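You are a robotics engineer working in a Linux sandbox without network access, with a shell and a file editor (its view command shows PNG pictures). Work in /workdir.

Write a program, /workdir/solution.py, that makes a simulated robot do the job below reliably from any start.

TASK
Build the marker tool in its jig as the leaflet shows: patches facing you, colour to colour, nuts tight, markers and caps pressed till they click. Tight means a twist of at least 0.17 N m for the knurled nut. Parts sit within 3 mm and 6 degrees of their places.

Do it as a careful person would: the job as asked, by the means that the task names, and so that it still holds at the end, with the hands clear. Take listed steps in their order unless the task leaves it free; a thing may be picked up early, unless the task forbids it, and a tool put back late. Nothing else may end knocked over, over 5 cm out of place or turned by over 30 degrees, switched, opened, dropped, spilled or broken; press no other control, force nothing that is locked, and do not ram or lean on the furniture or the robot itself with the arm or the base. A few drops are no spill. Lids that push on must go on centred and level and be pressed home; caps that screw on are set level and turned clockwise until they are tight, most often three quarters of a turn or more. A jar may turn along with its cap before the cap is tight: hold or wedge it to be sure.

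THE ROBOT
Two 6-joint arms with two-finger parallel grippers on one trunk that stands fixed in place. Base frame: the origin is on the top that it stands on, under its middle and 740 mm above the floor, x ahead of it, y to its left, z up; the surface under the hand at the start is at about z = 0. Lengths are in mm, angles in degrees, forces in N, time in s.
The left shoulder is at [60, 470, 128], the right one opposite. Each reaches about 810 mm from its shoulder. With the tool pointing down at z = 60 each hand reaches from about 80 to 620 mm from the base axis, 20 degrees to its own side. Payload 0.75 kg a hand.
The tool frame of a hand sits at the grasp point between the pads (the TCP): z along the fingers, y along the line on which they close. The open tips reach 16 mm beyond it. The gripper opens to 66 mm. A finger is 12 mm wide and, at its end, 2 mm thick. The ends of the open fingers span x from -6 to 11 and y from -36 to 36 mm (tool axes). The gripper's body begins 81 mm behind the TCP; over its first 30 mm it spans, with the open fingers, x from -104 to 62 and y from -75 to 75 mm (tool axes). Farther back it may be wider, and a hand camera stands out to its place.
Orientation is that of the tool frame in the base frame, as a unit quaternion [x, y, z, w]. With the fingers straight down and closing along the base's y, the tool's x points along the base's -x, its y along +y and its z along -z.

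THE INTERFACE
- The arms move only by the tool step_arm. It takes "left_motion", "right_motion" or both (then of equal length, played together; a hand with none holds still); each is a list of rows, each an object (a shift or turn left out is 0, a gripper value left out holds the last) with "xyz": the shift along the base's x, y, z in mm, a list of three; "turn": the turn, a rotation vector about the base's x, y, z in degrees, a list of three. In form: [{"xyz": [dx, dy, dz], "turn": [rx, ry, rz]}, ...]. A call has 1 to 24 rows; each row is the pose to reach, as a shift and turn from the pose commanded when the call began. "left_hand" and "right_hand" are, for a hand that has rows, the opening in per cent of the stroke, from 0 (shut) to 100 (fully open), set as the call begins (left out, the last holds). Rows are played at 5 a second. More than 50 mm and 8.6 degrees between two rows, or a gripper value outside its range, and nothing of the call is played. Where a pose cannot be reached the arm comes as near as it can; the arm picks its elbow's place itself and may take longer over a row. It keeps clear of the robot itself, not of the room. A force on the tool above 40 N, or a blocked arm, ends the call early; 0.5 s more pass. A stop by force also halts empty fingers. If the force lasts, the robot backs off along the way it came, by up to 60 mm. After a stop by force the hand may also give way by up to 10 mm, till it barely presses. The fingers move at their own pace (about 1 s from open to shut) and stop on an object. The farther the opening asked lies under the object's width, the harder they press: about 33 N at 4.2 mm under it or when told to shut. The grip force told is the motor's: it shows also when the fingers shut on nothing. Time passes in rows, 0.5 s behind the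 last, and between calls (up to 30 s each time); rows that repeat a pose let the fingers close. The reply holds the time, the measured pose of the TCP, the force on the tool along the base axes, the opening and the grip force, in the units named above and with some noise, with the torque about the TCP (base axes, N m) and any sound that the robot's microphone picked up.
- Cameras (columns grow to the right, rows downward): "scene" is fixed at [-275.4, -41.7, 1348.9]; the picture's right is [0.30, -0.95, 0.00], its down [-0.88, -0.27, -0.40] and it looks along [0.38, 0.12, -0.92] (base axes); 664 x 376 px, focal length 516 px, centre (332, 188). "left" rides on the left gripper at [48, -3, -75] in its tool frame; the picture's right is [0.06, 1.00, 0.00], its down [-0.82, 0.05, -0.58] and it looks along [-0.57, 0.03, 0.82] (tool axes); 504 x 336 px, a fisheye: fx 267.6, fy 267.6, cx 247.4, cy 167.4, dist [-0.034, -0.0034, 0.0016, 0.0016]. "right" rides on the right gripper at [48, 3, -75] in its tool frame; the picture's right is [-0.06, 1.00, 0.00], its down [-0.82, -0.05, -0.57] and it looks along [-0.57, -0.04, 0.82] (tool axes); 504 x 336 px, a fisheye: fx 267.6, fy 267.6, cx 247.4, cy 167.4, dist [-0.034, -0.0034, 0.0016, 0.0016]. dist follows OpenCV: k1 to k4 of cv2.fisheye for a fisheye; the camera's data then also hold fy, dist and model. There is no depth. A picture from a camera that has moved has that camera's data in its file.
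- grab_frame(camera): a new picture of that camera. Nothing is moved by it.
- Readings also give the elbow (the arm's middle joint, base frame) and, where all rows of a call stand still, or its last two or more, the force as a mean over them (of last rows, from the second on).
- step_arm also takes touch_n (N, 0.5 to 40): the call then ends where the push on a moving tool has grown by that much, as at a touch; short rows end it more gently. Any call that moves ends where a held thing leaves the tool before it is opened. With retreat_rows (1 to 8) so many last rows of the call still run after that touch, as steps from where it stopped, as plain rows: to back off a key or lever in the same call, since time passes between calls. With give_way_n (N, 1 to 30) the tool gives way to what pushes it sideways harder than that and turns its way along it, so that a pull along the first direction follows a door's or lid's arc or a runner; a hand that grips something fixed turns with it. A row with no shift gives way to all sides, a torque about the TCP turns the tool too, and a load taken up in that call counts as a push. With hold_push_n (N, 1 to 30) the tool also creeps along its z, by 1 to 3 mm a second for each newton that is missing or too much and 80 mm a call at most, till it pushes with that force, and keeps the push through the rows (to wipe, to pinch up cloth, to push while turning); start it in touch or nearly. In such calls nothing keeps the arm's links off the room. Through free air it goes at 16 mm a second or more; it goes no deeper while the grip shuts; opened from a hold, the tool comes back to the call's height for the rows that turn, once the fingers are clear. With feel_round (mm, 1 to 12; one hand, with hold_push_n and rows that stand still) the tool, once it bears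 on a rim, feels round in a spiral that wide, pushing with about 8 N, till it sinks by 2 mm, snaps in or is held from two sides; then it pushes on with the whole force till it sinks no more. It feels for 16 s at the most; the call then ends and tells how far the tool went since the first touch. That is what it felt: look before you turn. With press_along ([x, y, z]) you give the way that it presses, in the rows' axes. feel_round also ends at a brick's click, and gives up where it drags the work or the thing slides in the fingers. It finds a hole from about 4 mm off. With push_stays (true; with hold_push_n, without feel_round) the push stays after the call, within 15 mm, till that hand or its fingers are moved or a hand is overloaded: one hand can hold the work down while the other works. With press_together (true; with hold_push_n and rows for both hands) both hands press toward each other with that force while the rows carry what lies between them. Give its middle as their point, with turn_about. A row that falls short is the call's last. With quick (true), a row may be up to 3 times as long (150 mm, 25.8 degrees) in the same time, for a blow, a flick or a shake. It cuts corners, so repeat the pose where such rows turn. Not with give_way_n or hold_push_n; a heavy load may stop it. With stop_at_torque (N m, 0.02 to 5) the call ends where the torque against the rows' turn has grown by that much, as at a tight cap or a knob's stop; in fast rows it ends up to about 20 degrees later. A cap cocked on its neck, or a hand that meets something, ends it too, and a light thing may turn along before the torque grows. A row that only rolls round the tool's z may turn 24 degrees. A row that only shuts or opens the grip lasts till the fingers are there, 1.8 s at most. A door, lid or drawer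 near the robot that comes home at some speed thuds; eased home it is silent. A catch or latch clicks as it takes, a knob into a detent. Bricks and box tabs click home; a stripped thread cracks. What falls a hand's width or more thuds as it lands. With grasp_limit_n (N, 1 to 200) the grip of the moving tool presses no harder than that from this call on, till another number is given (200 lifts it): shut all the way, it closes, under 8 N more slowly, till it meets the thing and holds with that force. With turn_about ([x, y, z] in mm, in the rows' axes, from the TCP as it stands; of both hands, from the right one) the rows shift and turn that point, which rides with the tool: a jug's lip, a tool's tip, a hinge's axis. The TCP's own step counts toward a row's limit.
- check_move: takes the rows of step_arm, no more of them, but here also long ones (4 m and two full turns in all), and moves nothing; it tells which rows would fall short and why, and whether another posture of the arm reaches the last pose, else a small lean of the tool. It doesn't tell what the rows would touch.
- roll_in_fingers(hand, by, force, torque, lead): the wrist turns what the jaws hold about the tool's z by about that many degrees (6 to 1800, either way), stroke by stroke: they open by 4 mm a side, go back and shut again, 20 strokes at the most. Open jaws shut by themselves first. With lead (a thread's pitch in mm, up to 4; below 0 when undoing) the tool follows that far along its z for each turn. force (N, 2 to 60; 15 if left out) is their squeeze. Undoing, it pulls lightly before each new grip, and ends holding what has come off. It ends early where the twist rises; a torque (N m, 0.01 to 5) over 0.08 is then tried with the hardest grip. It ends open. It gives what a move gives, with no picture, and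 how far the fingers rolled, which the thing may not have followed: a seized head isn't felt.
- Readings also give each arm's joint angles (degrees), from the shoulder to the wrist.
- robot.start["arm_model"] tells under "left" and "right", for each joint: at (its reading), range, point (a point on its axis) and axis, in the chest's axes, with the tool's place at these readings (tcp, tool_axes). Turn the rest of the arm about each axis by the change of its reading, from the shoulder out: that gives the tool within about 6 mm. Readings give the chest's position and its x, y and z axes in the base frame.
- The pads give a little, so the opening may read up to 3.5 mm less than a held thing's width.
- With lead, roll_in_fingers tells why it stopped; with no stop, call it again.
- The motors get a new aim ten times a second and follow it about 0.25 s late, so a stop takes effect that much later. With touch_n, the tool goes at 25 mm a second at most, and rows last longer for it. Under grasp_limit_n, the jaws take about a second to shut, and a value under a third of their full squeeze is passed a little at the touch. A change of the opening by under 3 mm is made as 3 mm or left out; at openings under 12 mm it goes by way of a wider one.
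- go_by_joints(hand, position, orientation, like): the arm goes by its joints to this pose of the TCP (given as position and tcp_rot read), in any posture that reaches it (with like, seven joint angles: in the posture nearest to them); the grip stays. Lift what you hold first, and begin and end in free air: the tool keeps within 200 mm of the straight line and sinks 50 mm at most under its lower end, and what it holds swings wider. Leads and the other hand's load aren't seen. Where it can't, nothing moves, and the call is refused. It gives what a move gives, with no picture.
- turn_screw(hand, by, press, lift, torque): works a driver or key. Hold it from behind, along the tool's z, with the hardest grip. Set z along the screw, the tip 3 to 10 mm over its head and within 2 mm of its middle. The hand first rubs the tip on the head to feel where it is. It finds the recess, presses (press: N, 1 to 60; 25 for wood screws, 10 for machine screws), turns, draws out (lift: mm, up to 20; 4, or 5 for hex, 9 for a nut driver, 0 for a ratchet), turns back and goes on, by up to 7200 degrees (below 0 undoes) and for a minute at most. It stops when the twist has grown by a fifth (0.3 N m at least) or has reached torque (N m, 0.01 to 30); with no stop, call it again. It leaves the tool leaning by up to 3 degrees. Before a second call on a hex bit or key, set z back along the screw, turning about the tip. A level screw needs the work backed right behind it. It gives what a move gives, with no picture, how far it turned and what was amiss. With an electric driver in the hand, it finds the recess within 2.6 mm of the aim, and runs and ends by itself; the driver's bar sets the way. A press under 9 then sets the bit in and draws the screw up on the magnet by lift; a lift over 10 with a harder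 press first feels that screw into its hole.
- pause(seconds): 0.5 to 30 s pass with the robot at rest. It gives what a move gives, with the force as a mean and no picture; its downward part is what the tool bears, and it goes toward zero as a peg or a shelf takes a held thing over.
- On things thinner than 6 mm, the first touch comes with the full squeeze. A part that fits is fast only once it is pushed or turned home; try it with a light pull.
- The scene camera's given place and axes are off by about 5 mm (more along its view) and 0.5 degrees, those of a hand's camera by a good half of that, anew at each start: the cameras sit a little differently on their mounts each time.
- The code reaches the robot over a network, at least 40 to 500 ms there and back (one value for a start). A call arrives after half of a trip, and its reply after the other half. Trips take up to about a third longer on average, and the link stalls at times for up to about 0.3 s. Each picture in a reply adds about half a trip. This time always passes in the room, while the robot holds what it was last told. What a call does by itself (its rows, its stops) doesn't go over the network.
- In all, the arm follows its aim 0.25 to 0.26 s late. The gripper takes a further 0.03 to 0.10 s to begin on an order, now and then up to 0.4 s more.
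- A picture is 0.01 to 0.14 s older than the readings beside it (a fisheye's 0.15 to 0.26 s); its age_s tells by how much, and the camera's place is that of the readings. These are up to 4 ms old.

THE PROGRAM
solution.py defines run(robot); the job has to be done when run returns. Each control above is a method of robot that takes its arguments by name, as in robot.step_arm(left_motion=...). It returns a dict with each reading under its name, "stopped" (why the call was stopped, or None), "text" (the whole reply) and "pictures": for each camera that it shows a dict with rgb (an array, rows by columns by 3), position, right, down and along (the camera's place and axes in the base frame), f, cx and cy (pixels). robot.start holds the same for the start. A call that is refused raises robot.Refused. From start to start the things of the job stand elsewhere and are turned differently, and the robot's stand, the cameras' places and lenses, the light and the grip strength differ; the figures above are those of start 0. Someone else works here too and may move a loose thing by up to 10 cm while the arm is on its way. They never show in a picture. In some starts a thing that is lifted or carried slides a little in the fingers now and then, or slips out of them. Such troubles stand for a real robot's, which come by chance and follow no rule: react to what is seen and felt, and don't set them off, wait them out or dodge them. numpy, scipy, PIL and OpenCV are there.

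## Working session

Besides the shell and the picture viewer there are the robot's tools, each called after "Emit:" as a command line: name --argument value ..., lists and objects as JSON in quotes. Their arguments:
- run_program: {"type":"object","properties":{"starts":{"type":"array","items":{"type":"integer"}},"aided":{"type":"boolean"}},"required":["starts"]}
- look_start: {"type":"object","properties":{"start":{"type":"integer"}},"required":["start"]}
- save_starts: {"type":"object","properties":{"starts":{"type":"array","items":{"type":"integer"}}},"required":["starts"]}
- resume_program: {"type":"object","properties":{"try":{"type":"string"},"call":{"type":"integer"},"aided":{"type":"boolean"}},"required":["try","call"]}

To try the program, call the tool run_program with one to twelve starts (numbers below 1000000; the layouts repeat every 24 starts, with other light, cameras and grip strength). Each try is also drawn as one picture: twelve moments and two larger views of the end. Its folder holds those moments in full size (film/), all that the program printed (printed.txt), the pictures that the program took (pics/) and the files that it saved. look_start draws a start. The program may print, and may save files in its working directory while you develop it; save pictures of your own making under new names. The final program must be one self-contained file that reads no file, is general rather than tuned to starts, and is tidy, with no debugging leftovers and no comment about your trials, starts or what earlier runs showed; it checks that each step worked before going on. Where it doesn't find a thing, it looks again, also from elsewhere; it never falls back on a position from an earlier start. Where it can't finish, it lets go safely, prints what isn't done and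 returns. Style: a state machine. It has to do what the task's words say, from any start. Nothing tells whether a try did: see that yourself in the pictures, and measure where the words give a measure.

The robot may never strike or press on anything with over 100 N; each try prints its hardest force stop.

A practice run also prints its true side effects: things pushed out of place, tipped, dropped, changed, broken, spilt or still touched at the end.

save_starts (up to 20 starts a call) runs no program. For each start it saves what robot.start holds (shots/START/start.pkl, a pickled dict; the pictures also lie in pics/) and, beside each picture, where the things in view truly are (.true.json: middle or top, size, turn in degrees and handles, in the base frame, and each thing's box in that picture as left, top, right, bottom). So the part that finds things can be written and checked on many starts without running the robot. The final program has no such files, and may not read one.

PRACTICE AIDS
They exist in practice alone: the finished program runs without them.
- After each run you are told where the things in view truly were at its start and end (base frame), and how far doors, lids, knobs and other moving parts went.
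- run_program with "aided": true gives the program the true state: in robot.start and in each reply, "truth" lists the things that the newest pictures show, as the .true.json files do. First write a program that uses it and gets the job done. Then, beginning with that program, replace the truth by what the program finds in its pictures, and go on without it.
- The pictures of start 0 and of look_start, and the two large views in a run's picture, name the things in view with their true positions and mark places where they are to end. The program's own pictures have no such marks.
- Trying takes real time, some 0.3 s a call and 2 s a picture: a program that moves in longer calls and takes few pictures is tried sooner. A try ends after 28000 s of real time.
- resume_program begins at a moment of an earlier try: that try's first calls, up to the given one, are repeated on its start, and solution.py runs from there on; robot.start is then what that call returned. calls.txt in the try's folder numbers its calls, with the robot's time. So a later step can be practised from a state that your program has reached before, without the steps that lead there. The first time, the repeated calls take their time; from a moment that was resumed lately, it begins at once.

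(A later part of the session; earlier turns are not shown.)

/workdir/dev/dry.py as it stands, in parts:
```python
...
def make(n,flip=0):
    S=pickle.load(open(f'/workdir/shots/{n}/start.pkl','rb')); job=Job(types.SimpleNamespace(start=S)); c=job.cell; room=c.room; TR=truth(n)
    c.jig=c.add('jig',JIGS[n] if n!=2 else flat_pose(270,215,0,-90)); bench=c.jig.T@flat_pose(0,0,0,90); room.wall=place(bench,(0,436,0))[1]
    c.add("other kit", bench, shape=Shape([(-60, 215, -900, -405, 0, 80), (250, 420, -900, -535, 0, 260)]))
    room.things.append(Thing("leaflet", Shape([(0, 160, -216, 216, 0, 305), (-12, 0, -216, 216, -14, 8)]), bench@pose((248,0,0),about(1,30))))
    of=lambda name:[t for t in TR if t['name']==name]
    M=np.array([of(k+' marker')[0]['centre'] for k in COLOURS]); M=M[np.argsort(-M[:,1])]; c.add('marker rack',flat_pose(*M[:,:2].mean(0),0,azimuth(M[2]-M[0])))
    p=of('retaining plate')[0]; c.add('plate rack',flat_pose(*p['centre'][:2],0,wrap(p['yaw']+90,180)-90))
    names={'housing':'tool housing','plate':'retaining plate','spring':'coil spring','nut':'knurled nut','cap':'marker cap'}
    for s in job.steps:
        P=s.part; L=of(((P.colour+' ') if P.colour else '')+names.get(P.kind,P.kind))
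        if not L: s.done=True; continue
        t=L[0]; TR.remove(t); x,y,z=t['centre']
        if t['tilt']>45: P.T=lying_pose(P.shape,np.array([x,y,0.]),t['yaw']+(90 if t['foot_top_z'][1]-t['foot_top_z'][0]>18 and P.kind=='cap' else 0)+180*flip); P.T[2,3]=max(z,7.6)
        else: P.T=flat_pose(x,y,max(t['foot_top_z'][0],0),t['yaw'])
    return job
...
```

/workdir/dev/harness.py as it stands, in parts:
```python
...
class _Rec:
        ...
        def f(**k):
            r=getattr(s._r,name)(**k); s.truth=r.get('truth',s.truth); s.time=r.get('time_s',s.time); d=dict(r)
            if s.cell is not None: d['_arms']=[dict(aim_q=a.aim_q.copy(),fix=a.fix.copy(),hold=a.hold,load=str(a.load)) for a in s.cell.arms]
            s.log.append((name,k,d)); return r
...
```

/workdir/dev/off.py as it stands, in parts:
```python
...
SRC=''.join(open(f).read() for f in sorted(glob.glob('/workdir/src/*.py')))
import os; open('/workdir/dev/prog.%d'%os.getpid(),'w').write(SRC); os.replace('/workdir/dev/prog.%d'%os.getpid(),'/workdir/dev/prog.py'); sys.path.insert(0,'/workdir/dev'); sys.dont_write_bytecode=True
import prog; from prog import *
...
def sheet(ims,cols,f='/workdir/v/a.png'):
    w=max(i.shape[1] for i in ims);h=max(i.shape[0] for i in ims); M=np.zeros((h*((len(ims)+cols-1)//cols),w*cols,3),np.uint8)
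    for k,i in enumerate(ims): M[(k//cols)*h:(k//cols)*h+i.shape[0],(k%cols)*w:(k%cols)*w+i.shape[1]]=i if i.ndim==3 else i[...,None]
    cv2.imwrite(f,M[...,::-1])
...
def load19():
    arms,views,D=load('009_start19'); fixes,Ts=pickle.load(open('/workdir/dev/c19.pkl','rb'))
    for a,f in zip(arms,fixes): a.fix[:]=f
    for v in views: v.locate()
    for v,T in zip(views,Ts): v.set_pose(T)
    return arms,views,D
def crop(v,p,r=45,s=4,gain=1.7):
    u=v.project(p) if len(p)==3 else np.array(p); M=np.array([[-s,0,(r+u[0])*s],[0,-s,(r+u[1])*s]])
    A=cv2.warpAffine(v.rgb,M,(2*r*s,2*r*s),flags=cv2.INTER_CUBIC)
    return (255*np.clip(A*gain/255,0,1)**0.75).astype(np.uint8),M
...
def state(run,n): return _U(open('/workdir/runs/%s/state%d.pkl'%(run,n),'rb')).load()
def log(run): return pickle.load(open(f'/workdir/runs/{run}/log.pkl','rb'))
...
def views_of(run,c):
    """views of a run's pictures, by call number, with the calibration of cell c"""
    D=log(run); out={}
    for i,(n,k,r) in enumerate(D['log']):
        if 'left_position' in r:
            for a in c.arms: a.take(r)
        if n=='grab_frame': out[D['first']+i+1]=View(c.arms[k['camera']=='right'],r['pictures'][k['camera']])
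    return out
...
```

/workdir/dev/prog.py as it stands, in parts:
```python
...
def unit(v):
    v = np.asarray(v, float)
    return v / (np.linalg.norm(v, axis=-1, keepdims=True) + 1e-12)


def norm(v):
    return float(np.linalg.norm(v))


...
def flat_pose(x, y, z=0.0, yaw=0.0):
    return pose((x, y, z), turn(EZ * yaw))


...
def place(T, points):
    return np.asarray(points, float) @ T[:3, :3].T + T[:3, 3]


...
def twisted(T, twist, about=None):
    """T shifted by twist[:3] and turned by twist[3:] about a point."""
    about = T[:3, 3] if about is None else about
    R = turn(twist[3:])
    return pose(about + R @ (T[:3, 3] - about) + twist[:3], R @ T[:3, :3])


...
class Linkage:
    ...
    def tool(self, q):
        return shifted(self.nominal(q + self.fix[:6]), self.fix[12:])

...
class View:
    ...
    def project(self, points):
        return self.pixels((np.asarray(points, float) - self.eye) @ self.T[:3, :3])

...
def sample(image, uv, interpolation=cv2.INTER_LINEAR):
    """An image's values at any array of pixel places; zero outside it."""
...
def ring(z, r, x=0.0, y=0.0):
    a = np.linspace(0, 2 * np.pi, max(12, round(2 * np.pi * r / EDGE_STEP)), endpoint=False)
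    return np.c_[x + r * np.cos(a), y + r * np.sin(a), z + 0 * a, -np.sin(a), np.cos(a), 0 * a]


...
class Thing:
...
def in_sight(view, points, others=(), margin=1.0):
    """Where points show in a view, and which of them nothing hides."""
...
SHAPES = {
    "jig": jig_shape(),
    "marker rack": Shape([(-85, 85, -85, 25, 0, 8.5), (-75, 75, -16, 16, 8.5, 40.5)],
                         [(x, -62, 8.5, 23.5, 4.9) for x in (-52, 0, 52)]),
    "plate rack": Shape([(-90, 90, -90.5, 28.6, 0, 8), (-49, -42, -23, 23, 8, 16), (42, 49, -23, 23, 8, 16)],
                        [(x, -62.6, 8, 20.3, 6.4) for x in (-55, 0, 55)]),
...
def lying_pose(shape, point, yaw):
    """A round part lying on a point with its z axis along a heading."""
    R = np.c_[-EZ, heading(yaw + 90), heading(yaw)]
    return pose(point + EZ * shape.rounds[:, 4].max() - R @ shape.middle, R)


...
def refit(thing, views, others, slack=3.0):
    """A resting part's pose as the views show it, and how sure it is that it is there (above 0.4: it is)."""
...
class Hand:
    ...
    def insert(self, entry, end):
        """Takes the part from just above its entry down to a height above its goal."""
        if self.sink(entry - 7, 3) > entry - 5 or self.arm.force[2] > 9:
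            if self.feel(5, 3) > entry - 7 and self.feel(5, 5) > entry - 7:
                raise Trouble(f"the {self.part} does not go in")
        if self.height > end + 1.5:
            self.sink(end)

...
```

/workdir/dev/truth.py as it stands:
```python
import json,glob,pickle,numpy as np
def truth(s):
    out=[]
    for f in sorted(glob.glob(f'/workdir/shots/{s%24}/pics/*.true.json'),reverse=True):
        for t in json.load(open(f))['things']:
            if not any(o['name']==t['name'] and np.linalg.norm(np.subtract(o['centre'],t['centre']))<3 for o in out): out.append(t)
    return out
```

```bash
cd /workdir; cat /tmp/dry1.txt; cat > dev/brief.sh <<'E'
#!/bin/bash
grep -vE "^  (hold|anchor|aligned|roll|nut|tighten|pick|sink|press|HEARD snap|grip)" /workdir/runs/$1*/printed.txt | cut -c1-200
E
chmod +x dev/brief.sh; dev/brief.sh 045
```

```text
12 0 30s spring[228, 206, 25] l>aside c5 l10; nut[430, -106, 10] r>aside c4 l0; nut[489, -152, 10] r>aside c4 l0; purple marker[326, -168, 70] l c16 l55; teal cap[117, -127, 8] r>aside c4 l90; teal cap[140, -20, 7] l c15 l45; purple cap[417, 80, 8] l>aside c4 l90; orange cap[298, -175, 16] r>aside(end) c11 l90; orange cap[140, -20, 7] l c16 l65
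12 1 27s spring[228, 206, 25] l>aside c5 l10; nut[430, -106, 10] r>aside c4 l0; nut[489, -152, 10] r>aside c4 l0; purple marker[326, -168, 70] l c16 l55; teal cap[117, -127, 8] r>aside c4 l90; teal cap[140, -20, 7] l c15 l45; orange cap[298, -175, 16] r>aside(end) c12 l90; orange cap[140, -20, 7] l c16 l65
17 0 27s spring[236, 223, 25] l>aside c4 l0; spring[321, 592, 10] l c23 l45; teal cap[363, 140, 8] l>aside c5 l100; purple cap[394, -153, 8] r>aside c21 l70
17 1 24s spring[236, 223, 25] l>aside c4 l0; spring[321, 592, 10] l c23 l45; purple cap[394, -153, 8] r>aside c23 l110; purple cap[160, 0, 7] l c17 l65
20 0 51s spring[175, 538, 15] l>aside c22 l50; nut[402, -121, 10] r>aside c5 l10; teal cap[135, 8, 8] l c21 l65; orange cap[77, -12, 8] r>aside c14 l60; orange cap[140, -20, 7] l c16 l65
20 1 53s spring[175, 538, 15] l>aside c22 l50; nut[402, -121, 10] r>aside c5 l10; teal cap[135, 8, 8] l>aside c5 l90; orange cap[77, -12, 8] r>aside(end) c12 l90; orange cap[140, -20, 7] l c16 l65
14 0 36s spring[121, 363, 15] l>aside c17 l20; nut[577, -105, 10] r>aside c5 l20; purple cap[457, 310, 8] l c17 l65; orange cap[40, 93, 8] l>aside(end) c9 l90
14 1 37s spring[121, 363, 15] l>aside c17 l20; nut[577, -105, 10] r>aside c5 l20; teal cap[461, -16, 8] r>aside(end) c7 l90; purple cap[457, 310, 8] l c20 l65
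16 0 36s spring[188, 485, 10] l>aside(end) c19 l90; nut[248, 77, 10] l>aside c7 l20; teal cap[473, 57, 8] l>aside c13 l100; orange cap[230, -169, 8] r>aside(end) c12 l90; orange cap[140, 0, 7] l c16 l65
16 1 37s spring[188, 485, 10] l>aside(end) c19 l90; nut[248, 77, 10] l>aside c7 l20; teal cap[473, 57, 8] l>aside(end) c10 l90; purple cap[416, 94, 8] l>aside c5 l80; orange cap[230, -169, 8] r>aside(end) c11 l90; orange cap[140, 0, 7] l c16 l65
13 0 29s purple cap[278, 135, 18] l>aside c20 l90; nut[193, -238, 10] r>aside c5 l10; nut[410, -77, 10] r>aside c4 l10; teal cap[443, 168, 8] l>aside c4 l90
13 1 28s purple cap[278, 135, 18] l>aside c6 l80; nut[193, -238, 10] r>aside c5 l10; nut[410, -77, 10] r>aside c4 l10; teal cap[443, 168, 8] l c18 l65; orange cap[456, -89, 8] r>aside c4 l90; orange cap[140, 0, 7] l c16 l65
924 714 [41 27 31 45 68 34 18 50 54 52 25 66 48 36 29  6 16  9 25 34] [0.06 0.07 0.06 0.02 0.02 0.03]
1255 1048 [48 37 35 51 81 67 35 67 90 77 50 86 66 53 41 11 30 21 44 58] [0.08 0.07 0.1  0.02 0.02 0.03]
[]
[45 t=73] housing
  inspect spring [230. 205.  25.] False 2 0.64
spring left aside cost 5.1 lean 10 40.4 40.4
[67 t=151] spring
housing left  cost 3.5 lean 0 54 54
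  check [ 0.88 -1.53  2.11 -0.15 -0.61 -0.17] 0.58
[91 t=187] housing
  inspect spring [315. 227.  15.] False 2 0.67
spring left  cost 5.0 lean 0 40.4 40.4
  glints True
[117 t=231] spring
  inspect spring [380.19 438.12  15.  ] False 2 0.68
spring left  cost 4.6 lean 0 40.4 40.4
  feel [-2.39 -5.18  5.21 -1.05 -0.59 -0.7 ] stopped in row 2 (left hand): it sank and bears again, or is held from two sides; the commanded pose is now the measured one
  glints True
[142 t=280] spring
  inspect spring [182. 500.  15.] False 2 0.61
spring left aside cost 17.0 lean 20 40.4 40.4
trouble: the spring is not where it was
[150 t=311] spring
  found spring [267. 521.  15.]
[158 t=325] spring
  inspect spring [267. 523.  15.] False 2 0.64
spring left  cost 5.2 lean 12 40.4 40.4
  glints True
[185 t=376] spring
teal plunger left  cost 6.9 lean 12 38 38
  check [ 0.08  0.29 -3.73 -0.04  0.01 -0.  ] 0.67
  check [ 0.15  0.74 -2.16  0.01  0.06 -0.  ] 0.64
[209 t=416] teal plunger
purple plunger left  cost 4.5 lean 0 38 38
  feel [-10.08  -3.41  48.53  -1.33  -1.01   0.14] 
  feel [-20.86  -2.61  29.08   0.19  -0.06   0.  ] stopped in row 2 (left hand): it sank and bears again, or is held from two sides; the commanded pose is now the measured one
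trouble: the purple plunger does not go in
trouble: the left arm was stopped: stopped in row 4 (left hand): the force on the tool passed its limit at 43 N (the readings are from after the stop); the commanded pose is now the measured one
trouble: the left arm was stopped: stopped in row 4 (left hand): the force on the tool passed its limit at 43 N (the readings are from after the stop); the commanded pose is now the measured one
trouble: the left arm was stopped: stopped in row 4 (left hand): the force on the tool passed its limit at 40 N (the readings are from after the stop); the commanded pose is now the measured one
not done: purple plunger, orange plunger, plate, nut, nut, teal marker, purple marker, orange marker, teal cap, purple cap, orange cap
real 381 s cpu 87 s
```

```bash
cd /workdir; sed -n '/\[91 t/,/\[185 t/p' runs/045_start84/printed.txt | cut -c1-220; sed -n '118,143p' runs/045_start84/calls.txt | cut -c1-170; sed -n '60,120p' dev/off.py
```

```text
[91 t=187] housing
  inspect spring [315. 227.  15.] False 2 0.67
spring left  cost 5.0 lean 0 40.4 40.4
  pick spring [0.6 0.2 0.  0.  0.  0. ] 0.63
  pick spring [0. 0. 0. 0. 0. 0.] 0.68
  grip 19.5 [-1.39 -0.46 -0.28 -0.32 -0.41 -0.13]
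  anchor [ 0.1  -0.25 -1.97  0.    0.    0.  ] 0.65
  anchor [ 0.1  -0.07 -1.82  0.    0.    0.  ] 0.62
  aligned [-0.08 -0.06 18.94] [ 0.05 -0.09  0.02]
  sink 8.5 [-0.43 -0.29  9.19 -0.1  -0.12  0.  ] [-0.1 -0.8  5.6] None
  sink 0 [-0.2  -0.51  0.64 -0.09 -0.14  0.06] [0.5 0.1 4.4] None
  glints True
[117 t=231] spring
  inspect spring [380.19 438.12  15.  ] False 2 0.68
spring left  cost 4.6 lean 0 40.4 40.4
  pick spring [-0.4  0.   0.   0.   0.   0. ] 0.67
  pick spring [0.  0.4 0.  0.  0.  0. ] 0.7
  grip 19.5 [-1.14 -1.28 -0.63  0.26 -0.44 -0.06]
  anchor [ 0.11 -0.17 -1.78  0.    0.    0.  ] 0.64
  anchor [ 0.16 -0.15 -2.09  0.    0.    0.  ] 0.62
  aligned [ 0.32  0.13 19.38] [0.04 0.1  0.17]
  sink 8.5 [ 0.34 -3.   11.5  -0.68 -0.17 -0.26] [ 1.2 -3.5 11.2] None
  feel [-2.39 -5.18  5.21 -1.05 -0.59 -0.7 ] stopped in row 2 (left hand): it sank and bears again, or is held from two sides; the commanded pose is now the measured one
  sink 0 [-1.78 -4.78  5.49 -1.4   0.06 -0.23] [-3.1 -0.4  3.8] None
  glints True
[142 t=280] spring
  inspect spring [182. 500.  15.] False 2 0.61
spring left aside cost 17.0 lean 20 40.4 40.4
  pick spring [ 5.  -0.6  0.   0.   0.   0. ] 0.12
trouble: the spring is not where it was
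[150 t=311] spring
  found spring [267. 521.  15.]
[158 t=325] spring
  inspect spring [267. 523.  15.] False 2 0.64
spring left  cost 5.2 lean 12 40.4 40.4
  pick spring [ 0.6 -2.   0.   0.   0.   0. ] 0.61
  pick spring [0. 0. 0. 0. 0. 0.] 0.69
  grip 18.9 [ 0.03  0.64  0.81 -0.1  -0.05 -0.02]
  anchor [-0.14 -0.49  0.57  0.    0.    0.  ] 0.49
  anchor [-0.21  0.01 -0.89  0.    0.    0.  ] 0.55
  aligned [-0.07  0.14 19.03] [ 0.28 -0.13 -0.27]
  sink 8.5 [ 0.46 -0.4   9.12  0.02  0.23  0.07] [ 0.1 -1.1  3.8] None
  sink 0 [ 0.79 -0.37 -0.04 -0.2   0.14  0.03] [ 0.5 -0.6  4.2] None
  glints True
[185 t=376] spring
118 234.6 s step_arm
119 234.8 s grab_frame
120 239.7 s step_arm
121 239.9 s grab_frame
122 245.8 s step_arm
123 246.0 s grab_frame
124 247.9 s step_arm
125 248.1 s grab_frame
126 249.8 s step_arm
127 251.6 s step_arm
128 253.7 s step_arm
129 254.0 s grab_frame
130 257.7 s step_arm
131 259.2 s step_arm
132 259.4 s grab_frame
133 261.0 s step_arm
134 261.2 s grab_frame
135 263.3 s step_arm
136 272.4 s step_arm
137 273.9 s step_arm
138 275.1 s step_arm
139 276.8 s step_arm
140 278.9 s step_arm
141 279.9 s go_by_joints
142 280.1 s grab_frame
143 283.8 s step_arm
class _U(_pk.Unpickler):
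    def persistent_load(s,k):
        return None if k=='robot' else {} if k=='cache' else SHAPES[k[6:]] if k.startswith('shape:') else getattr(prog,k[6:])
def state(run,n): return _U(open('/workdir/runs/%s/state%d.pkl'%(run,n),'rb')).load()
def log(run): return pickle.load(open(f'/workdir/runs/{run}/log.pkl','rb'))
def trace(run,a=0,b=None,side='left'):
    D=log(run); L=Linkage(side); k0=side=='right'; G=D['log']
    for i,(n,k,r) in list(enumerate(G))[a:b]:
        if side+'_position' not in r or n=='grab_frame': print(D['first']+i+1,n); continue
        T=pose(r[side+'_position'],Rotation.from_quat(r[side+'_tcp_rot']).as_matrix()); q=L.refine(np.delete(np.array(r[side+'_joint angles'],float),2),T)
        aim=G[min(i+1,len(G)-1)][2]['_arms'][k0]['aim_q']; L.fix=r['_arms'][k0]['fix']
        print(D['first']+i+1,n[:4],len(k.get(side+'_motion',[])),L.tool(q)[:3,3],'d',twist_between(T,L.nominal(aim)).round(1),'dq',aim-q,'F',np.array(r.get(side+'_mean force',r[side+'_force'])),r[side+'_width'],r['stopped'] or '')
def pics(run,calls=None):
    D=log(run); return [list(r['pictures'].values())[0]['rgb'] for i,(n,k,r) in enumerate(D['log']) if n=='grab_frame' and (calls is None or D['first']+i+1 in calls)]
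def bright(i,g=1.7): return (255*np.clip(i*g/255,0,1)**0.75).astype(np.uint8)
def plot(curves,w=420,h=320,title=''):
    A=np.full((h,w,3),255,np.uint8); al=np.vstack([np.c_[x,y] for x,y in curves]); lo,hi=al.min(0),al.max(0); hi=np.maximum(hi,lo+1e-6)
    f=lambda p:np.c_[20+(p[:,0]-lo[0])/(hi[0]-lo[0])*(w-40),h-20-(p[:,1]-lo[1])/(hi[1]-lo[1])*(h-50)].astype(np.int32)
    for k,(x,y) in enumerate(curves):
        P=f(np.c_[x,y]); col=[(200,0,0),(0,130,0),(0,0,220),(200,120,0),(150,0,150),(0,150,150)][k%6]; cv2.polylines(A,[P],False,col,1,cv2.LINE_AA)
        for p in P: cv2.circle(A,tuple(map(int,p)),2,col,-1)
    cv2.putText(A,'%s x %.2f..%.2f y %.2f..%.2f'%(title,lo[0],hi[0],lo[1],hi[1]),(5,15),0,0.45,(0,0,0),1,cv2.LINE_AA); return A
def views_of(run,c):
    """views of a run's pictures, by call number, with the calibration of cell c"""
    D=log(run); out={}
    for i,(n,k,r) in enumerate(D['log']):
        if 'left_position' in r:
            for a in c.arms: a.take(r)
        if n=='grab_frame': out[D['first']+i+1]=View(c.arms[k['camera']=='right'],r['pictures'][k['camera']])
    return out
def drawn(v,th,r=45,s=4,gain=1.7,T=None):
    T=th.T if T is None else T; A,M=crop(v,place(T,th.shape.middle),r,s,gain)
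    for u in edge_samples(v,th.shape,T,spacing=2.5)[1]: cv2.circle(A,tuple(int(x) for x in M@np.r_[u,1]),1,(255,0,0),-1)
    return A
```

```bash
cd /workdir/dev; cat > /tmp/a.py <<'E'
import sys; sys.path.insert(0,'/workdir/dev')
from off import *
R='045_start84'; job=state(R,117); c=job.cell; V=views_of(R,c); D=log(R)
for n in (104,107,109,111,125,129,132,134,142):
    for t in D['log'][n-1][2].get('truth') or []:
        if t['name']=='coil spring': print(n,t['centre'],t['tilt'],t['yaw'],t['foot_top_z'],end=' | ')
    print()
print([k for k in V if 100<k<145])
ims=[]
for n in [k for k in V if 101<k<117][:4]+[125,129,132,134,142]:
    v=V[n]; hold=D['log'][n-1][2]['_arms'][0]['hold']
    A,M=crop(v,place(v.tool,(2,0,12)),55,3)
    if hold is not None and D['log'][n-1][2]['_arms'][0]['load']=='spring':
        for u in v.project(place(v.tool@hold,np.vstack([ring(0,10.2),ring(30,10.2)])[::3,:3])): cv2.circle(A,tuple(int(x) for x in M@np.r_[u,1]),1,(255,0,0),-1)
    cv2.putText(A,str(n),(5,20),0,0.6,(255,255,0),2); ims.append(A)
sheet(ims,4)
E
timeout 100 python3 /tmp/a.py
```

```text
104 [181.0, 501.0, 15.0] 0 -14.0 [0.0, 30.0] | 104 [378.0, 439.0, 15.0] 0 -20.0 [0.0, 30.0] | 104 [222.0, 195.0, 138.0] 1 -177.0 [123.0, 153.0] | 
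107 [181.0, 501.0, 15.0] 0 -14.0 [0.0, 30.0] | 107 [378.0, 439.0, 15.0] 0 -20.0 [0.0, 30.0] | 107 [221.0, 196.0, 110.0] 1 -177.0 [95.0, 125.0] | 
109 [181.0, 501.0, 15.0] 0 -14.0 [0.0, 30.0] | 109 [378.0, 439.0, 15.0] 0 -20.0 [0.0, 30.0] | 109 [221.0, 195.0, 109.0] 1 -177.0 [94.0, 124.0] | 
111 [181.0, 501.0, 15.0] 0 -14.0 [0.0, 30.0] | 111 [378.0, 439.0, 15.0] 0 -20.0 [0.0, 30.0] | 111 [221.0, 195.0, 91.0] 1 -177.0 [76.0, 106.0] | 
125 [181.0, 501.0, 15.0] 0 -14.0 [0.0, 30.0] | 125 [378.0, 439.0, 15.0] 0 -20.0 [0.0, 30.0] | 125 [220.0, 195.0, 41.0] 0 -177.0 [26.0, 56.0] | 
129 [181.0, 501.0, 15.0] 0 -14.0 [0.0, 30.0] | 129 [377.0, 440.0, 55.0] 0 -20.0 [40.0, 70.0] | 129 [220.0, 195.0, 41.0] 0 -177.0 [26.0, 56.0] | 
132 [181.0, 501.0, 15.0] 0 -14.0 [0.0, 30.0] | 132 [220.0, 166.0, 118.0] 1 -110.0 [103.0, 134.0] | 132 [220.0, 195.0, 41.0] 0 -177.0 [26.0, 56.0] | 
134 [181.0, 501.0, 15.0] 0 -14.0 [0.0, 30.0] | 134 [221.0, 166.0, 110.0] 1 -110.0 [95.0, 125.0] | 134 [220.0, 195.0, 41.0] 0 -177.0 [26.0, 56.0] | 
142 [181.0, 501.0, 15.0] 0 -14.0 [0.0, 30.0] | 142 [219.0, 162.0, 96.0] 46 -118.0 [76.0, 116.0] | 142 [219.0, 196.0, 41.0] 0 -177.0 [26.0, 56.0] | 
[103, 106, 109, 115, 117, 119, 121, 123, 125, 129, 132, 134, 142, 144]
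```

View /workdir/v/a.png

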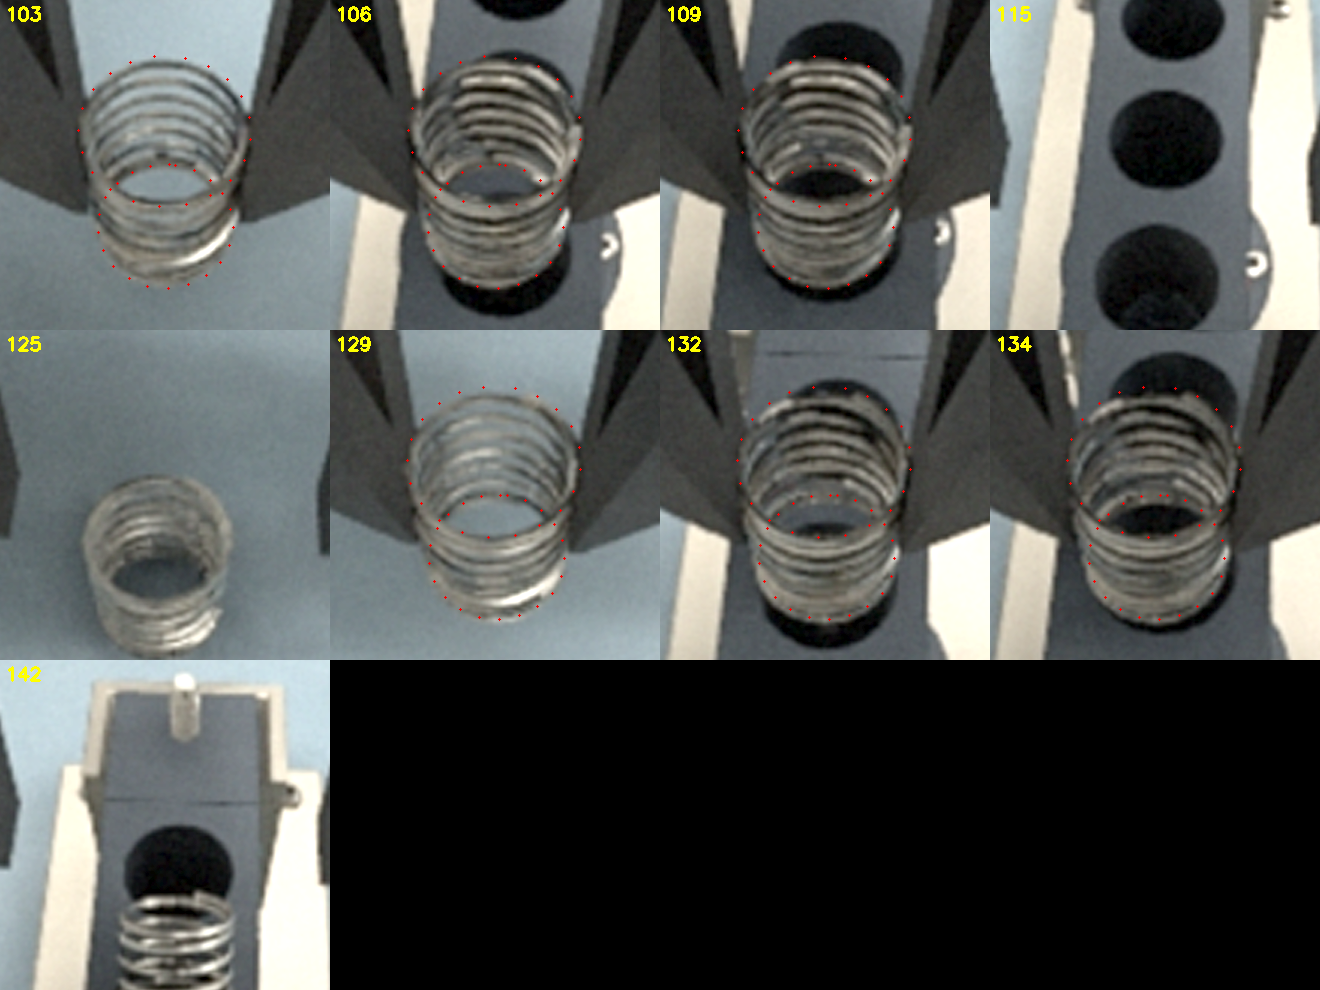

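```bash
cd /workdir; grep -h "feel" runs/*/printed.txt | cut -c1-150 | head -12; for r in 042 045 037 036 035; do grep -hE "^  (sink|aligned)|left  cost" runs/${r}*/printed.txt | grep -A2 -E "^(spring|.*plunger|plate|nut) left" | grep -vE "aligned|--" | sed -E 's/ left.*//; s/None//' | paste - - | cut -c1-110; done; sed -n '/\[67 t/,/\[91 t/p' runs/045_start84/printed.txt | cut -c1-150
cd dev; cat > /tmp/a.py <<'E'
import sys; sys.path.insert(0,'/workdir/dev')
from off import *
R='045_start84'; job=state(R,117); c=job.cell; V=views_of(R,c); D=log(R)
print([t for t in D['log'][90][2]['truth'] if 'housing' in t['name']])
ims=[]
for n in [103,129,125,142]:
    v=V[n]; p={125:np.array([380,438,15.]),142:np.array([221,163,98.])}.get(n,place(v.tool,(2,0,12)))
    A,M=crop(v,p,45,6); ims.append(A)
sheet(ims,2)
E
timeout 100 python3 /tmp/a.py
```

```text
   feel [ -0.12  -0.26 -37.06  -1.65   0.14   0.31] 20.0 None ['the left tool went since the first touch: [0.6, 1.5, 0.4]']
   feel [ -1.07  -0.03 -22.67  -2.9   -1.84   0.29] 13.199999999999989 stopped in row 2 (left hand): it sank and bears again, or is held from two side
   feel [ -0.69   0.07 -36.01   1.66  -0.82   0.6 ] 14.600000000000023 stopped in row 2 (left hand): it sank and bears again, or is held from two side
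   feel [ -0.6   -0.46 -12.29  -0.86  -1.48   0.07] 8.399999999999977 stopped in row 2 (left hand): it sank and bears again, or is held from two sides
   feel [  0.21   0.07 -36.45  -0.99  -1.02  -0.03] 4.400000000000034 stopped in row 2 (left hand): it sank and bears again, or is held from two sides
   feel [ -0.42  -1.03 -36.4   -0.7   -0.24  -0.44] 19.599999999999966 None ['the left tool went since the first touch: [0.2, 0.0, 0.1]']
   feel [ -0.54   1.54 -36.33   1.3    1.25   0.17] 11.299999999999955 stopped in row 2 (left hand): it sank and bears again, or is held from two side
   feel [ -2.09   0.84 -17.46  -0.52  -0.56   0.42] 16 it sank and bears again, or is held from two sides
   feel [ -0.21   0.68 -17.7    0.18  -0.13  -0.56] 4 it sank and bears again, or is held from two sides
   feel [ -1.89   2.49 -17.56  -0.46  -0.72   0.06] 11 it sank and bears again, or is held from two sides
   feel [ -1.72   1.93 -17.67  -0.37  -0.5    0.67] 10 it sank and bears again, or is held from two sides
   feel [ -1.22  -1.36 -17.58   0.41  -0.72  -0.67] 14 it sank and bears again, or is held from two sides
spring	  sink 8.5 [ 0.19 -0.29  8.52  0.26 -0.03 -0.1 ] [ 0.5 -0.8  4.6] 
spring	  sink 8.5 [ 0.62  0.24  7.88  0.09  0.06 -0.11] [ 0.2 -0.3  4.5] 
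spring	  sink 8.5 [ 0.15 -0.49  9.11 -0.14 -0.09  0.04] [ 0.6 -1.9  4.6] 
teal plunger	  sink 26.5 [ 0.33 -0.52 26.13  0.13  0.02 -0.02] [-0.1 -1.2  5.2] 
purple plunger	  sink 26.5 [ 0.26  0.32 26.11  0.07 -0.01 -0.1 ] [ 1.6 -0.1  3.7] 
orange plunger	  sink 26.5 [ 0.32  0.58 26.63  0.1  -0.12 -0.17] [ 1.7 -0.1  4.2] 
plate	  sink 11 [-0.11 -0.4  10.7   0.17  0.09  0.08] [ 0.3 -0.6  3.7] 
nut	  sink 4.5 [ 0.4   0.15  6.18 -0.12 -0.17 -0.04] [0.6 0.7 9.4] 
nut	  sink 4.5 [ 0.11 -0.35  5.6  -0.02 -0.12 -0.08] [1.1 0.  6.5] 
spring	  sink 8.5 [-0.43 -0.29  9.19 -0.1  -0.12  0.  ] [-0.1 -0.8  5.6] 
spring	  sink 8.5 [ 0.34 -3.   11.5  -0.68 -0.17 -0.26] [ 1.2 -3.5 11.2] 
spring	  sink 8.5 [ 0.46 -0.4   9.12  0.02  0.23  0.07] [ 0.1 -1.1  3.8] 
teal plunger	  sink 26.5 [ 0.12 -0.53 27.08  0.    0.06 -0.02] [ 0.6 -0.4  4.1] 
purple plunger	  sink 26.5 [-0.08 -1.41 48.26 -0.91 -0.68 -0.03] [-0.6  0.9  1.2] stopped in row 8 (left hand)
[67 t=151] spring
housing left  cost 3.5 lean 0 54 54
  pick housing [-0.39 -0.96  0.14  0.36  0.41 -0.02] 1
  pick housing [-0.1  -0.13 -0.04 -0.08  0.06 -0.01] 1
  grip 33.4 [-0.27  0.48 -1.26  0.06 -0.25 -0.01]
  hold [ 0.01  0.87  0.03 -0.69 -0.02 -0.03] [0.78 0.78 0.78 0.77] 33.4
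  hold [ 0.12 -0.9  -0.02  0.66  0.06 -0.05] [0.77 0.77 0.77 0.77] 33.4
  anchor [-0.51 -0.09  0.12  0.    0.    0.  ] 0.87
  hold [ 0.17 -0.85 -0.1   0.61  0.07 -0.04] [0.76 0.76 0.76 0.76] 33.4
  anchor [-0.34 -0.87  0.54  0.    0.    0.  ] 0.88
  aligned [ 0.01  0.06 12.43] [ 0.11 -0.09  0.09]
  sink 3 [-0.56 -0.15  3.2   0.2   0.13  0.14] [-0.9 -0.7  3. ] None
  sink -3 [-0.17 -0.76 -0.34 -0.04  0.04  0.16] [-0.5 -0.4 12.2] None
  check [ 0.88 -1.53  2.11 -0.15 -0.61 -0.17] 0.58
[91 t=187] housing
[{'name': 'tool housing', 'centre': [220.0, 165.0, 59.0], 'size': [156.0, 60.0, 98.0], 'yaw': -90.0, 'tilt': 0, 'foot_top_z': [10.0, 108.0]}]
```

View /workdir/v/a.png

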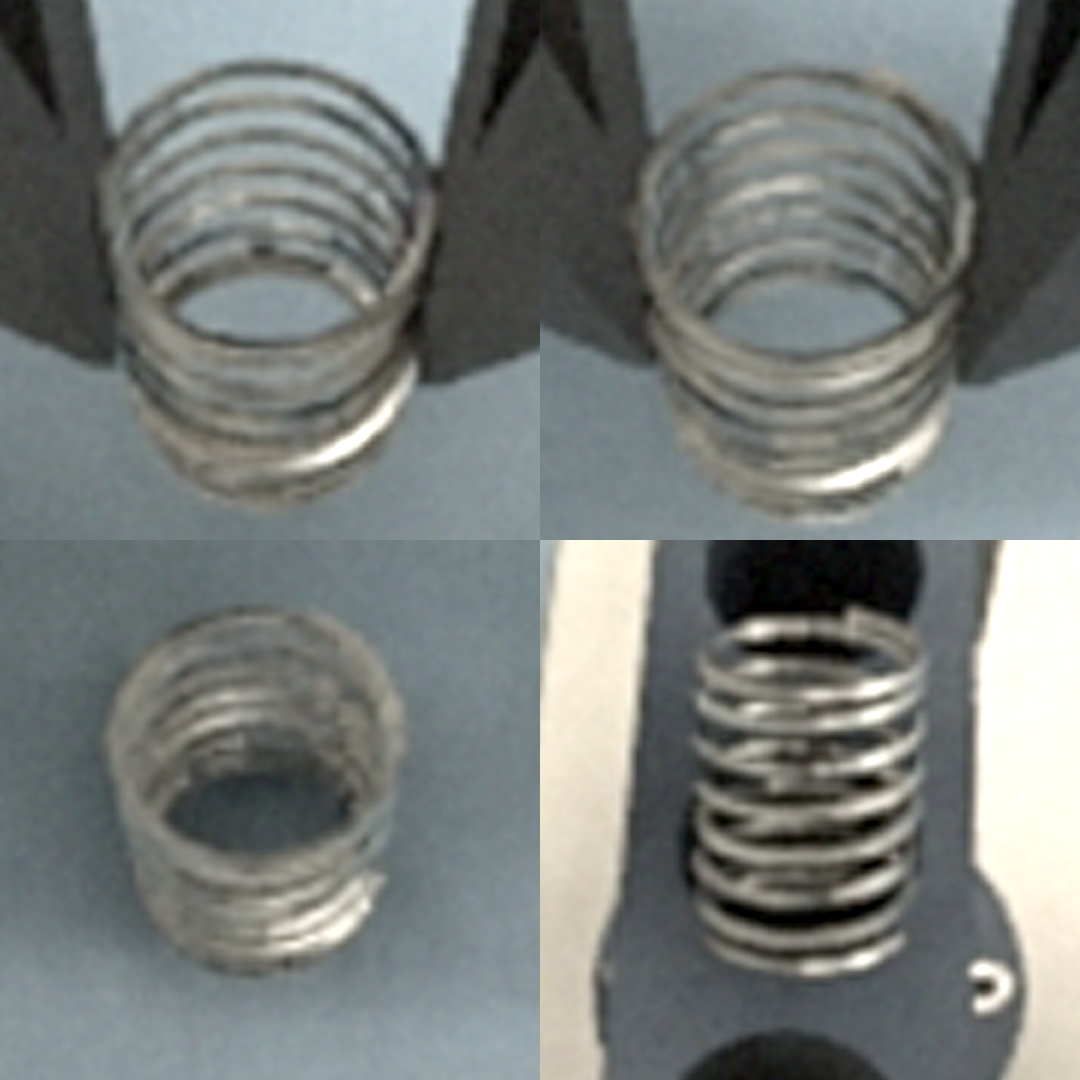

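```bash
cd /workdir/dev; cat > /tmp/a.py <<'E'
import sys; sys.path.insert(0,'/workdir/dev')
from off import *
arms,views,D=load19()
TR=[t for t in D['log'][-1][2].get('truth') or D['start'].get('truth') or []]
from truth import truth
S=[t for t in truth(19) if t['name']=='coil spring']; print(S)
ims=[]
for t in S:
    if t['tilt']>45:
        p=np.array(t['centre'])
        for v in sorted(views,key=lambda v:norm(v.eye-p))[:6]:
            print(v.call,norm(v.eye-p),in_sight(v,p[None])[1]); 
            if in_sight(v,p[None])[1][0]: ims.append(crop(v,p,45,5)[0])
sheet(ims[:6],3)
E
timeout 100 python3 /tmp/a.py
```

```text
[{'name': 'coil spring', 'centre': [193.0, 495.0, 10.0], 'size': [21.0, 20.0, 30.0], 'yaw': 87.0, 'tilt': 90, 'foot_top_z': [-4.0, 24.0], 'box': [152, 168, 166, 179]}, {'name': 'coil spring', 'centre': [417.0, 457.0, 15.0], 'size': [21.0, 20.0, 30.0], 'yaw': 174.0, 'tilt': 0, 'foot_top_z': [0.0, 30.0], 'box': [234, 139, 243, 152]}, {'name': 'coil spring', 'centre': [492.0, 497.0, 15.0], 'size': [21.0, 20.0, 30.0], 'yaw': -133.0, 'tilt': 0, 'foot_top_z': [0.0, 30.0], 'box': [248, 124, 256, 136]}]
66 129.20216569825033 [False]
83 140.2864704023239 [ True]
70 182.85592851681665 [False]
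54 187.03598110403178 [False]
74 208.6261869928228 [False]
46 213.02047152533558 [False]
```

View /workdir/v/a.png

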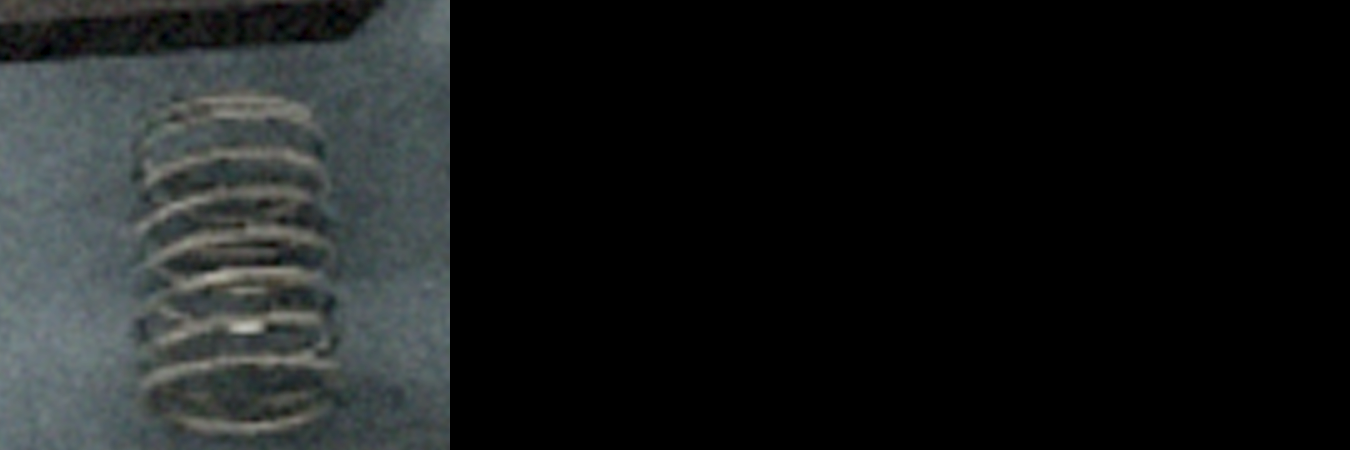

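```bash
cd /workdir/dev; cat > /tmp/hx.py <<'E'
import sys; sys.path.insert(0,'/workdir/dev')
from off import *
from scipy.optimize import minimize
R='045_start84'; job=state(R,117); c=job.cell; V=views_of(R,c); D=log(R)
a19,v19,D19=load19()
items=[(V[n],V[n].tool@D['log'][n-1][2]['_arms'][0]['hold']) for n in (103,129)]+[(V[125],flat_pose(380,438.4,0))]
v=[v for v in v19 if v.call==83][0]; T,_=refit(Thing('spring',SHAPES['spring'],lying_pose(SHAPES['spring'],np.array([193,495,0.]),0)),[v],[]); T,_=refit(Thing('spring',SHAPES['spring'],T),[v],[]); items.append((v,T))
def helix(g,phase,hand,n=40):
    r,N,dead,p0,z0=g; t=np.linspace(0,N,int(n*7.5)); z=np.interp(t,[0,dead,N-dead,N],[z0,z0+p0*dead,30-z0-p0*dead,30-z0]); a=hand*2*np.pi*t+np.radians(phase)
    return np.c_[r*np.cos(a),r*np.sin(a),z]
def ridge(v):
    rgb=v.rgb.astype(np.float32); grey=rgb.mean(2,keepdims=True); im=cv2.GaussianBlur(grey+2.5*(rgb-grey),(0,0),1.0)
    return im
IM=[ridge(v) for v,_ in items]
def score(k,g,x,hand):
    v,T=items[k]; T=twisted(T,np.r_[x[:5],0],place(T,(0,0,15))); P=place(T,helix(g,x[5]*20,hand)); uv,seen=in_sight(v,P); n=unit(np.gradient(uv,axis=0)[:,::-1]*(1,-1))
    w=np.array([1,0,-1.]); f=lambda u:sample(IM[k],u,cv2.INTER_CUBIC)@w
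    return ((2*f(uv)-f(uv+1.8*n)-f(uv-1.8*n))*seen).mean()
def best(k,g,hand):
    out=[]
    for ph in range(0,18):
        for dx in (-1,0,1):
          for dy in (-1,0,1):
            x=np.array([dx,dy,0,0,0,ph],float); out.append((score(k,g,x,hand),x))
    res=[minimize(lambda x:-score(k,g,x,hand)+0.01*(x[:5]**2).sum(),x,method='Powell',options=dict(xtol=.03,ftol=.003,maxfev=300)) for s,x in sorted(out,key=lambda o:-o[0])[:3]]
    r=min(res,key=lambda r:r.fun); return -r.fun,r.x
if __name__=='__main__':
  for hand in (1,-1):
    for N in (7,7.5,8):
        g=(9.5,N,0.9,1.3,0.7); print(hand,N,np.round([best(k,g,hand)[0] for k in range(4)],2),flush=True)
E
timeout 500 python3 /tmp/hx.py; cat /tmp/dry1.txt | tail -14 | cut -c1-260
```

```text
1 7 [4.63 4.06 4.12 4.07]
1 7.5 [5.22 4.39 4.24 5.63]
1 8 [4.95 4.25 4.07 5.42]
-1 7 [4.63 3.83 4.09 4.23]
-1 7.5 [5.39 4.19 4.07 5.26]
-1 8 [5.12 3.96 3.95 4.87]
20 1 53s spring[175, 538, 15] l>aside c22 l50; nut[402, -121, 10] r>aside c5 l10; teal cap[135, 8, 8] l>aside c5 l90; orange cap[77, -12, 8] r>aside(end) c12 l90; orange cap[140, -20, 7] l c16 l65
14 0 36s spring[121, 363, 15] l>aside c17 l20; nut[577, -105, 10] r>aside c5 l20; purple cap[457, 310, 8] l c17 l65; orange cap[40, 93, 8] l>aside(end) c9 l90
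14 1 37s spring[121, 363, 15] l>aside c17 l20; nut[577, -105, 10] r>aside c5 l20; teal cap[461, -16, 8] r>aside(end) c7 l90; purple cap[457, 310, 8] l c20 l65
16 0 36s spring[188, 485, 10] l>aside(end) c19 l90; nut[248, 77, 10] l>aside c7 l20; teal cap[473, 57, 8] l>aside c13 l100; orange cap[230, -169, 8] r>aside(end) c12 l90; orange cap[140, 0, 7] l c16 l65
16 1 37s spring[188, 485, 10] l>aside(end) c19 l90; nut[248, 77, 10] l>aside c7 l20; teal cap[473, 57, 8] l>aside(end) c10 l90; purple cap[416, 94, 8] l>aside c5 l80; orange cap[230, -169, 8] r>aside(end) c11 l90; orange cap[140, 0, 7] l c16 l65
13 0 29s purple cap[278, 135, 18] l>aside c20 l90; nut[193, -238, 10] r>aside c5 l10; nut[410, -77, 10] r>aside c4 l10; teal cap[443, 168, 8] l>aside c4 l90
13 1 28s purple cap[278, 135, 18] l>aside c6 l80; nut[193, -238, 10] r>aside c5 l10; nut[410, -77, 10] r>aside c4 l10; teal cap[443, 168, 8] l c18 l65; orange cap[456, -89, 8] r>aside c4 l90; orange cap[140, 0, 7] l c16 l65
23 0 27s nut[54, -174, 10] r>aside c4 l10; teal cap[398, 232, 8] l c20 l65; purple cap[307, 48, 8] l>aside c5 l90; orange cap[170, 18, 8] l c16 l65
23 1 28s nut[54, -174, 10] r>aside c4 l10; teal cap[398, 232, 8] l c19 l65; purple cap[307, 48, 8] l>aside c4 l100; orange cap[170, 18, 8] l>aside c4 l100
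0 0 36s purple cap[212, 181, 18] l>aside c6 l80; nut[238, -160, 10] r>aside c4 l10; nut[366, -189, 10] r>aside c5 l0; teal cap[62, -86, 8] r>aside c6 l80; teal cap[220, -20, 7] l c17 l65; purple cap[340, 100, 7] l c16 l65; orange cap[153, 15, 8] l>aside c5 l90
0 1 35s purple cap[212, 181, 18] l>aside c8 l90; nut[238, -160, 10] r>aside c4 l10; nut[366, -189, 10] r>aside c5 l0; teal cap[62, -86, 8] r>aside c8 l110; teal cap[220, -20, 7] l c17 l65; purple cap[340, 100, 7] l c16 l65; orange cap[153, 15, 8] l>aside c5 l9
1 0 31s teal cap[277, 179, 18] l>aside c6 l90; nut[439, -31, 10] r>aside c4 l10; nut[489, -46, 10] r>aside c6 l20; purple marker[353, -135, 70] l c16 l55; teal cap[120, 140, 7] l>aside c4 l90; purple cap[358, 53, 8] l>aside c5 l80; purple cap[120, 120, 7] l c1
1 1 29s teal cap[277, 179, 18] l>aside c7 l90; nut[439, -31, 10] r>aside c4 l10; nut[489, -46, 10] r>aside c6 l20; purple marker[353, -135, 70] l c16 l55; teal cap[120, 140, 7] l>aside c4 l90; purple cap[358, 53, 8] l>aside c5 l100; purple cap[120, 120, 7] l c
2 0 28s nut[430, -145, 10] r>aside c6 l0; purple cap[308, 66, 8] l>aside(end) c6 l90
```

```bash
cd /workdir/dev; cat > /tmp/hx2.py <<'E'
import sys; sys.path.insert(0,'/tmp')
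from hx import *
ims=[]
for hand,g in ((1,(9.5,7.5,0.9,1.3,0.7)),(-1,(9.5,7.5,0.9,1.3,0.7))):
    g=np.array(g)
    for it in range(3):
        X=[best(k,g,hand)[1] for k in range(4)]
        r=minimize(lambda p:-sum(score(k,p[:5],p[5+6*k:11+6*k],hand)-0.01*(p[5+6*k:10+6*k]**2).sum() for k in range(4)),np.r_[g,np.ravel(X)],method='L-BFGS-B',options=dict(eps=0.04,maxiter=40))
        g=r.x[:5]; X=r.x[5:].reshape(4,6); print(hand,g,r.fun,flush=True)
    print(X)
    for k,(v,T) in enumerate(items):
        x=X[k]; T=twisted(T,np.r_[x[:5],0],place(T,(0,0,15))); A,M=crop(v,place(T,(0,0,15)),42,4)
        for u in v.project(place(T,helix(g,x[5]*20,hand))): cv2.circle(A,tuple(int(round(x)) for x in M@np.r_[u,1]),1,(255,0,0),-1)
        ims.append(A)
sheet(ims,4)
E
timeout 500 python3 /tmp/hx2.py
```

```text
1 [9.5 7.5 0.9 1.3 0.7] -19.475171158583073
1 [9.5 7.5 0.9 1.3 0.7] -19.6813905374767
1 [9.5 7.5 0.9 1.3 0.7] -19.6813905374767
[[ 0.19  0.04  0.27 -0.4  -1.06 17.76]
 [-0.89  0.08  1.01  0.55 -1.17  2.14]
 [ 0.11  0.59  1.72  0.36 -0.79  7.65]
 [ 0.18 -0.25  0.    0.02 -0.   13.15]]
-1 [9.61 7.42 0.68 1.13 0.54] -19.344360870280838
-1 [9.61 7.42 0.68 1.13 0.54] -19.76638393571993
-1 [9.61 7.42 0.68 1.13 0.54] -19.76638393571993
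[[ 0.27  0.57  0.07 -1.26 -0.25  1.76]
 [-0.6   0.55  0.42 -0.29 -0.54 14.98]
 [ 0.08  0.7   1.01  1.01 -0.64 13.02]
 [ 0.04  2.4  -0.48 -0.62 -0.57  5.4 ]]
```

View /workdir/v/a.png

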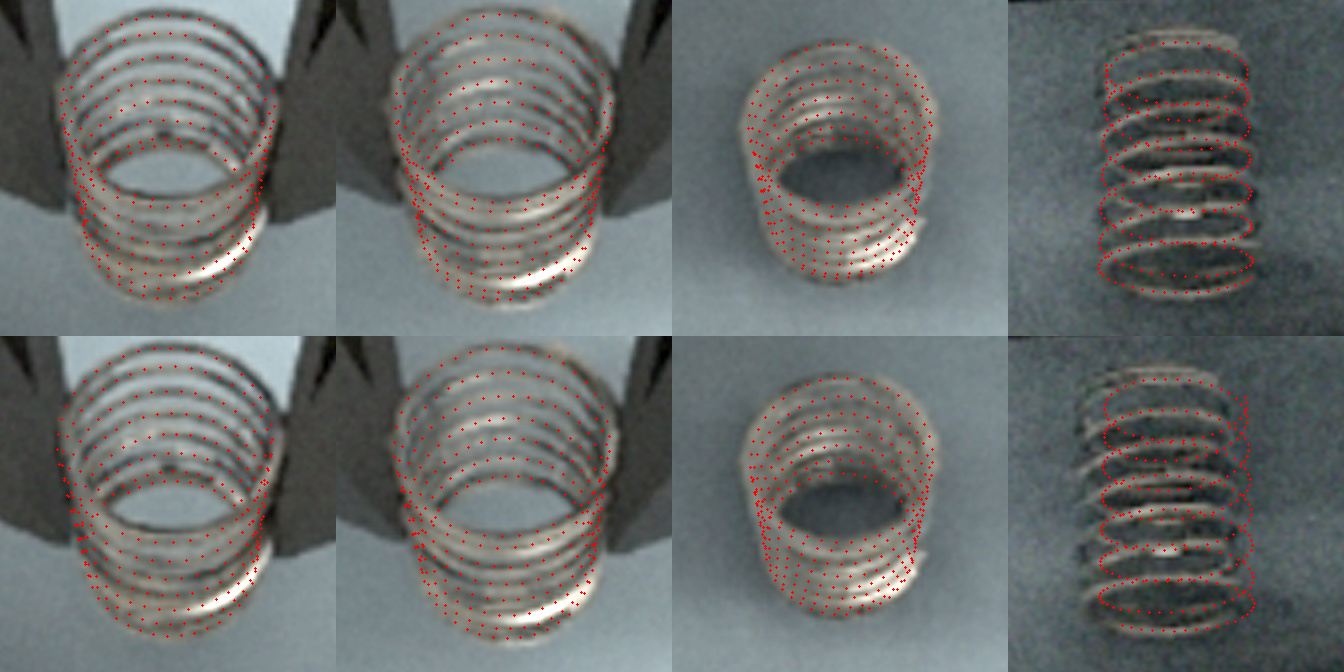

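```bash
cd /workdir/dev; cat > /tmp/hx3.py <<'E'
import sys; sys.path.insert(0,'/workdir/dev')
from off import *
items=[]
for f in sorted(glob.glob('/workdir/runs/0[2-4]*/log.pkl')):
    R=f.split('/')[3]; D=log(R)
    ns=[D['first']+i+1 for i,(n,k,r) in enumerate(D['log']) if n=='grab_frame' and '_arms' in r and r['_arms'][0]['load']=='spring' and k['camera']=='left']
    st=sorted(glob.glob(f'/workdir/runs/{R}/state*.pkl'))
    if not ns or not st: continue
    try: job=state(R,int(st[-1].split('state')[1][:-4])); c=job.cell
    except Exception as e: print(R,e); continue
    V=views_of(R,c); print(R,ns)
    for n in ns:
        v=V[n]; items.append((R[:3],n,v.rgb,v.T,v.tool,v.width,v.f,v.centre,v.dist,v.arm.cast,v.arm.fix.copy(),D['log'][n-1-D['first']][2]['_arms'][0]['hold']))
pickle.dump(items,open('/workdir/dev/springs.pkl','wb'))
E
timeout 500 python3 /tmp/hx3.py
```

```text
021_start26 [118, 124, 129, 158, 162, 164, 185, 191, 196]
042_start54 [123, 126, 129, 152, 155, 157, 191, 194, 196]
045_start84 [59, 62, 103, 106, 109, 129, 132, 134, 170, 173, 175]
```

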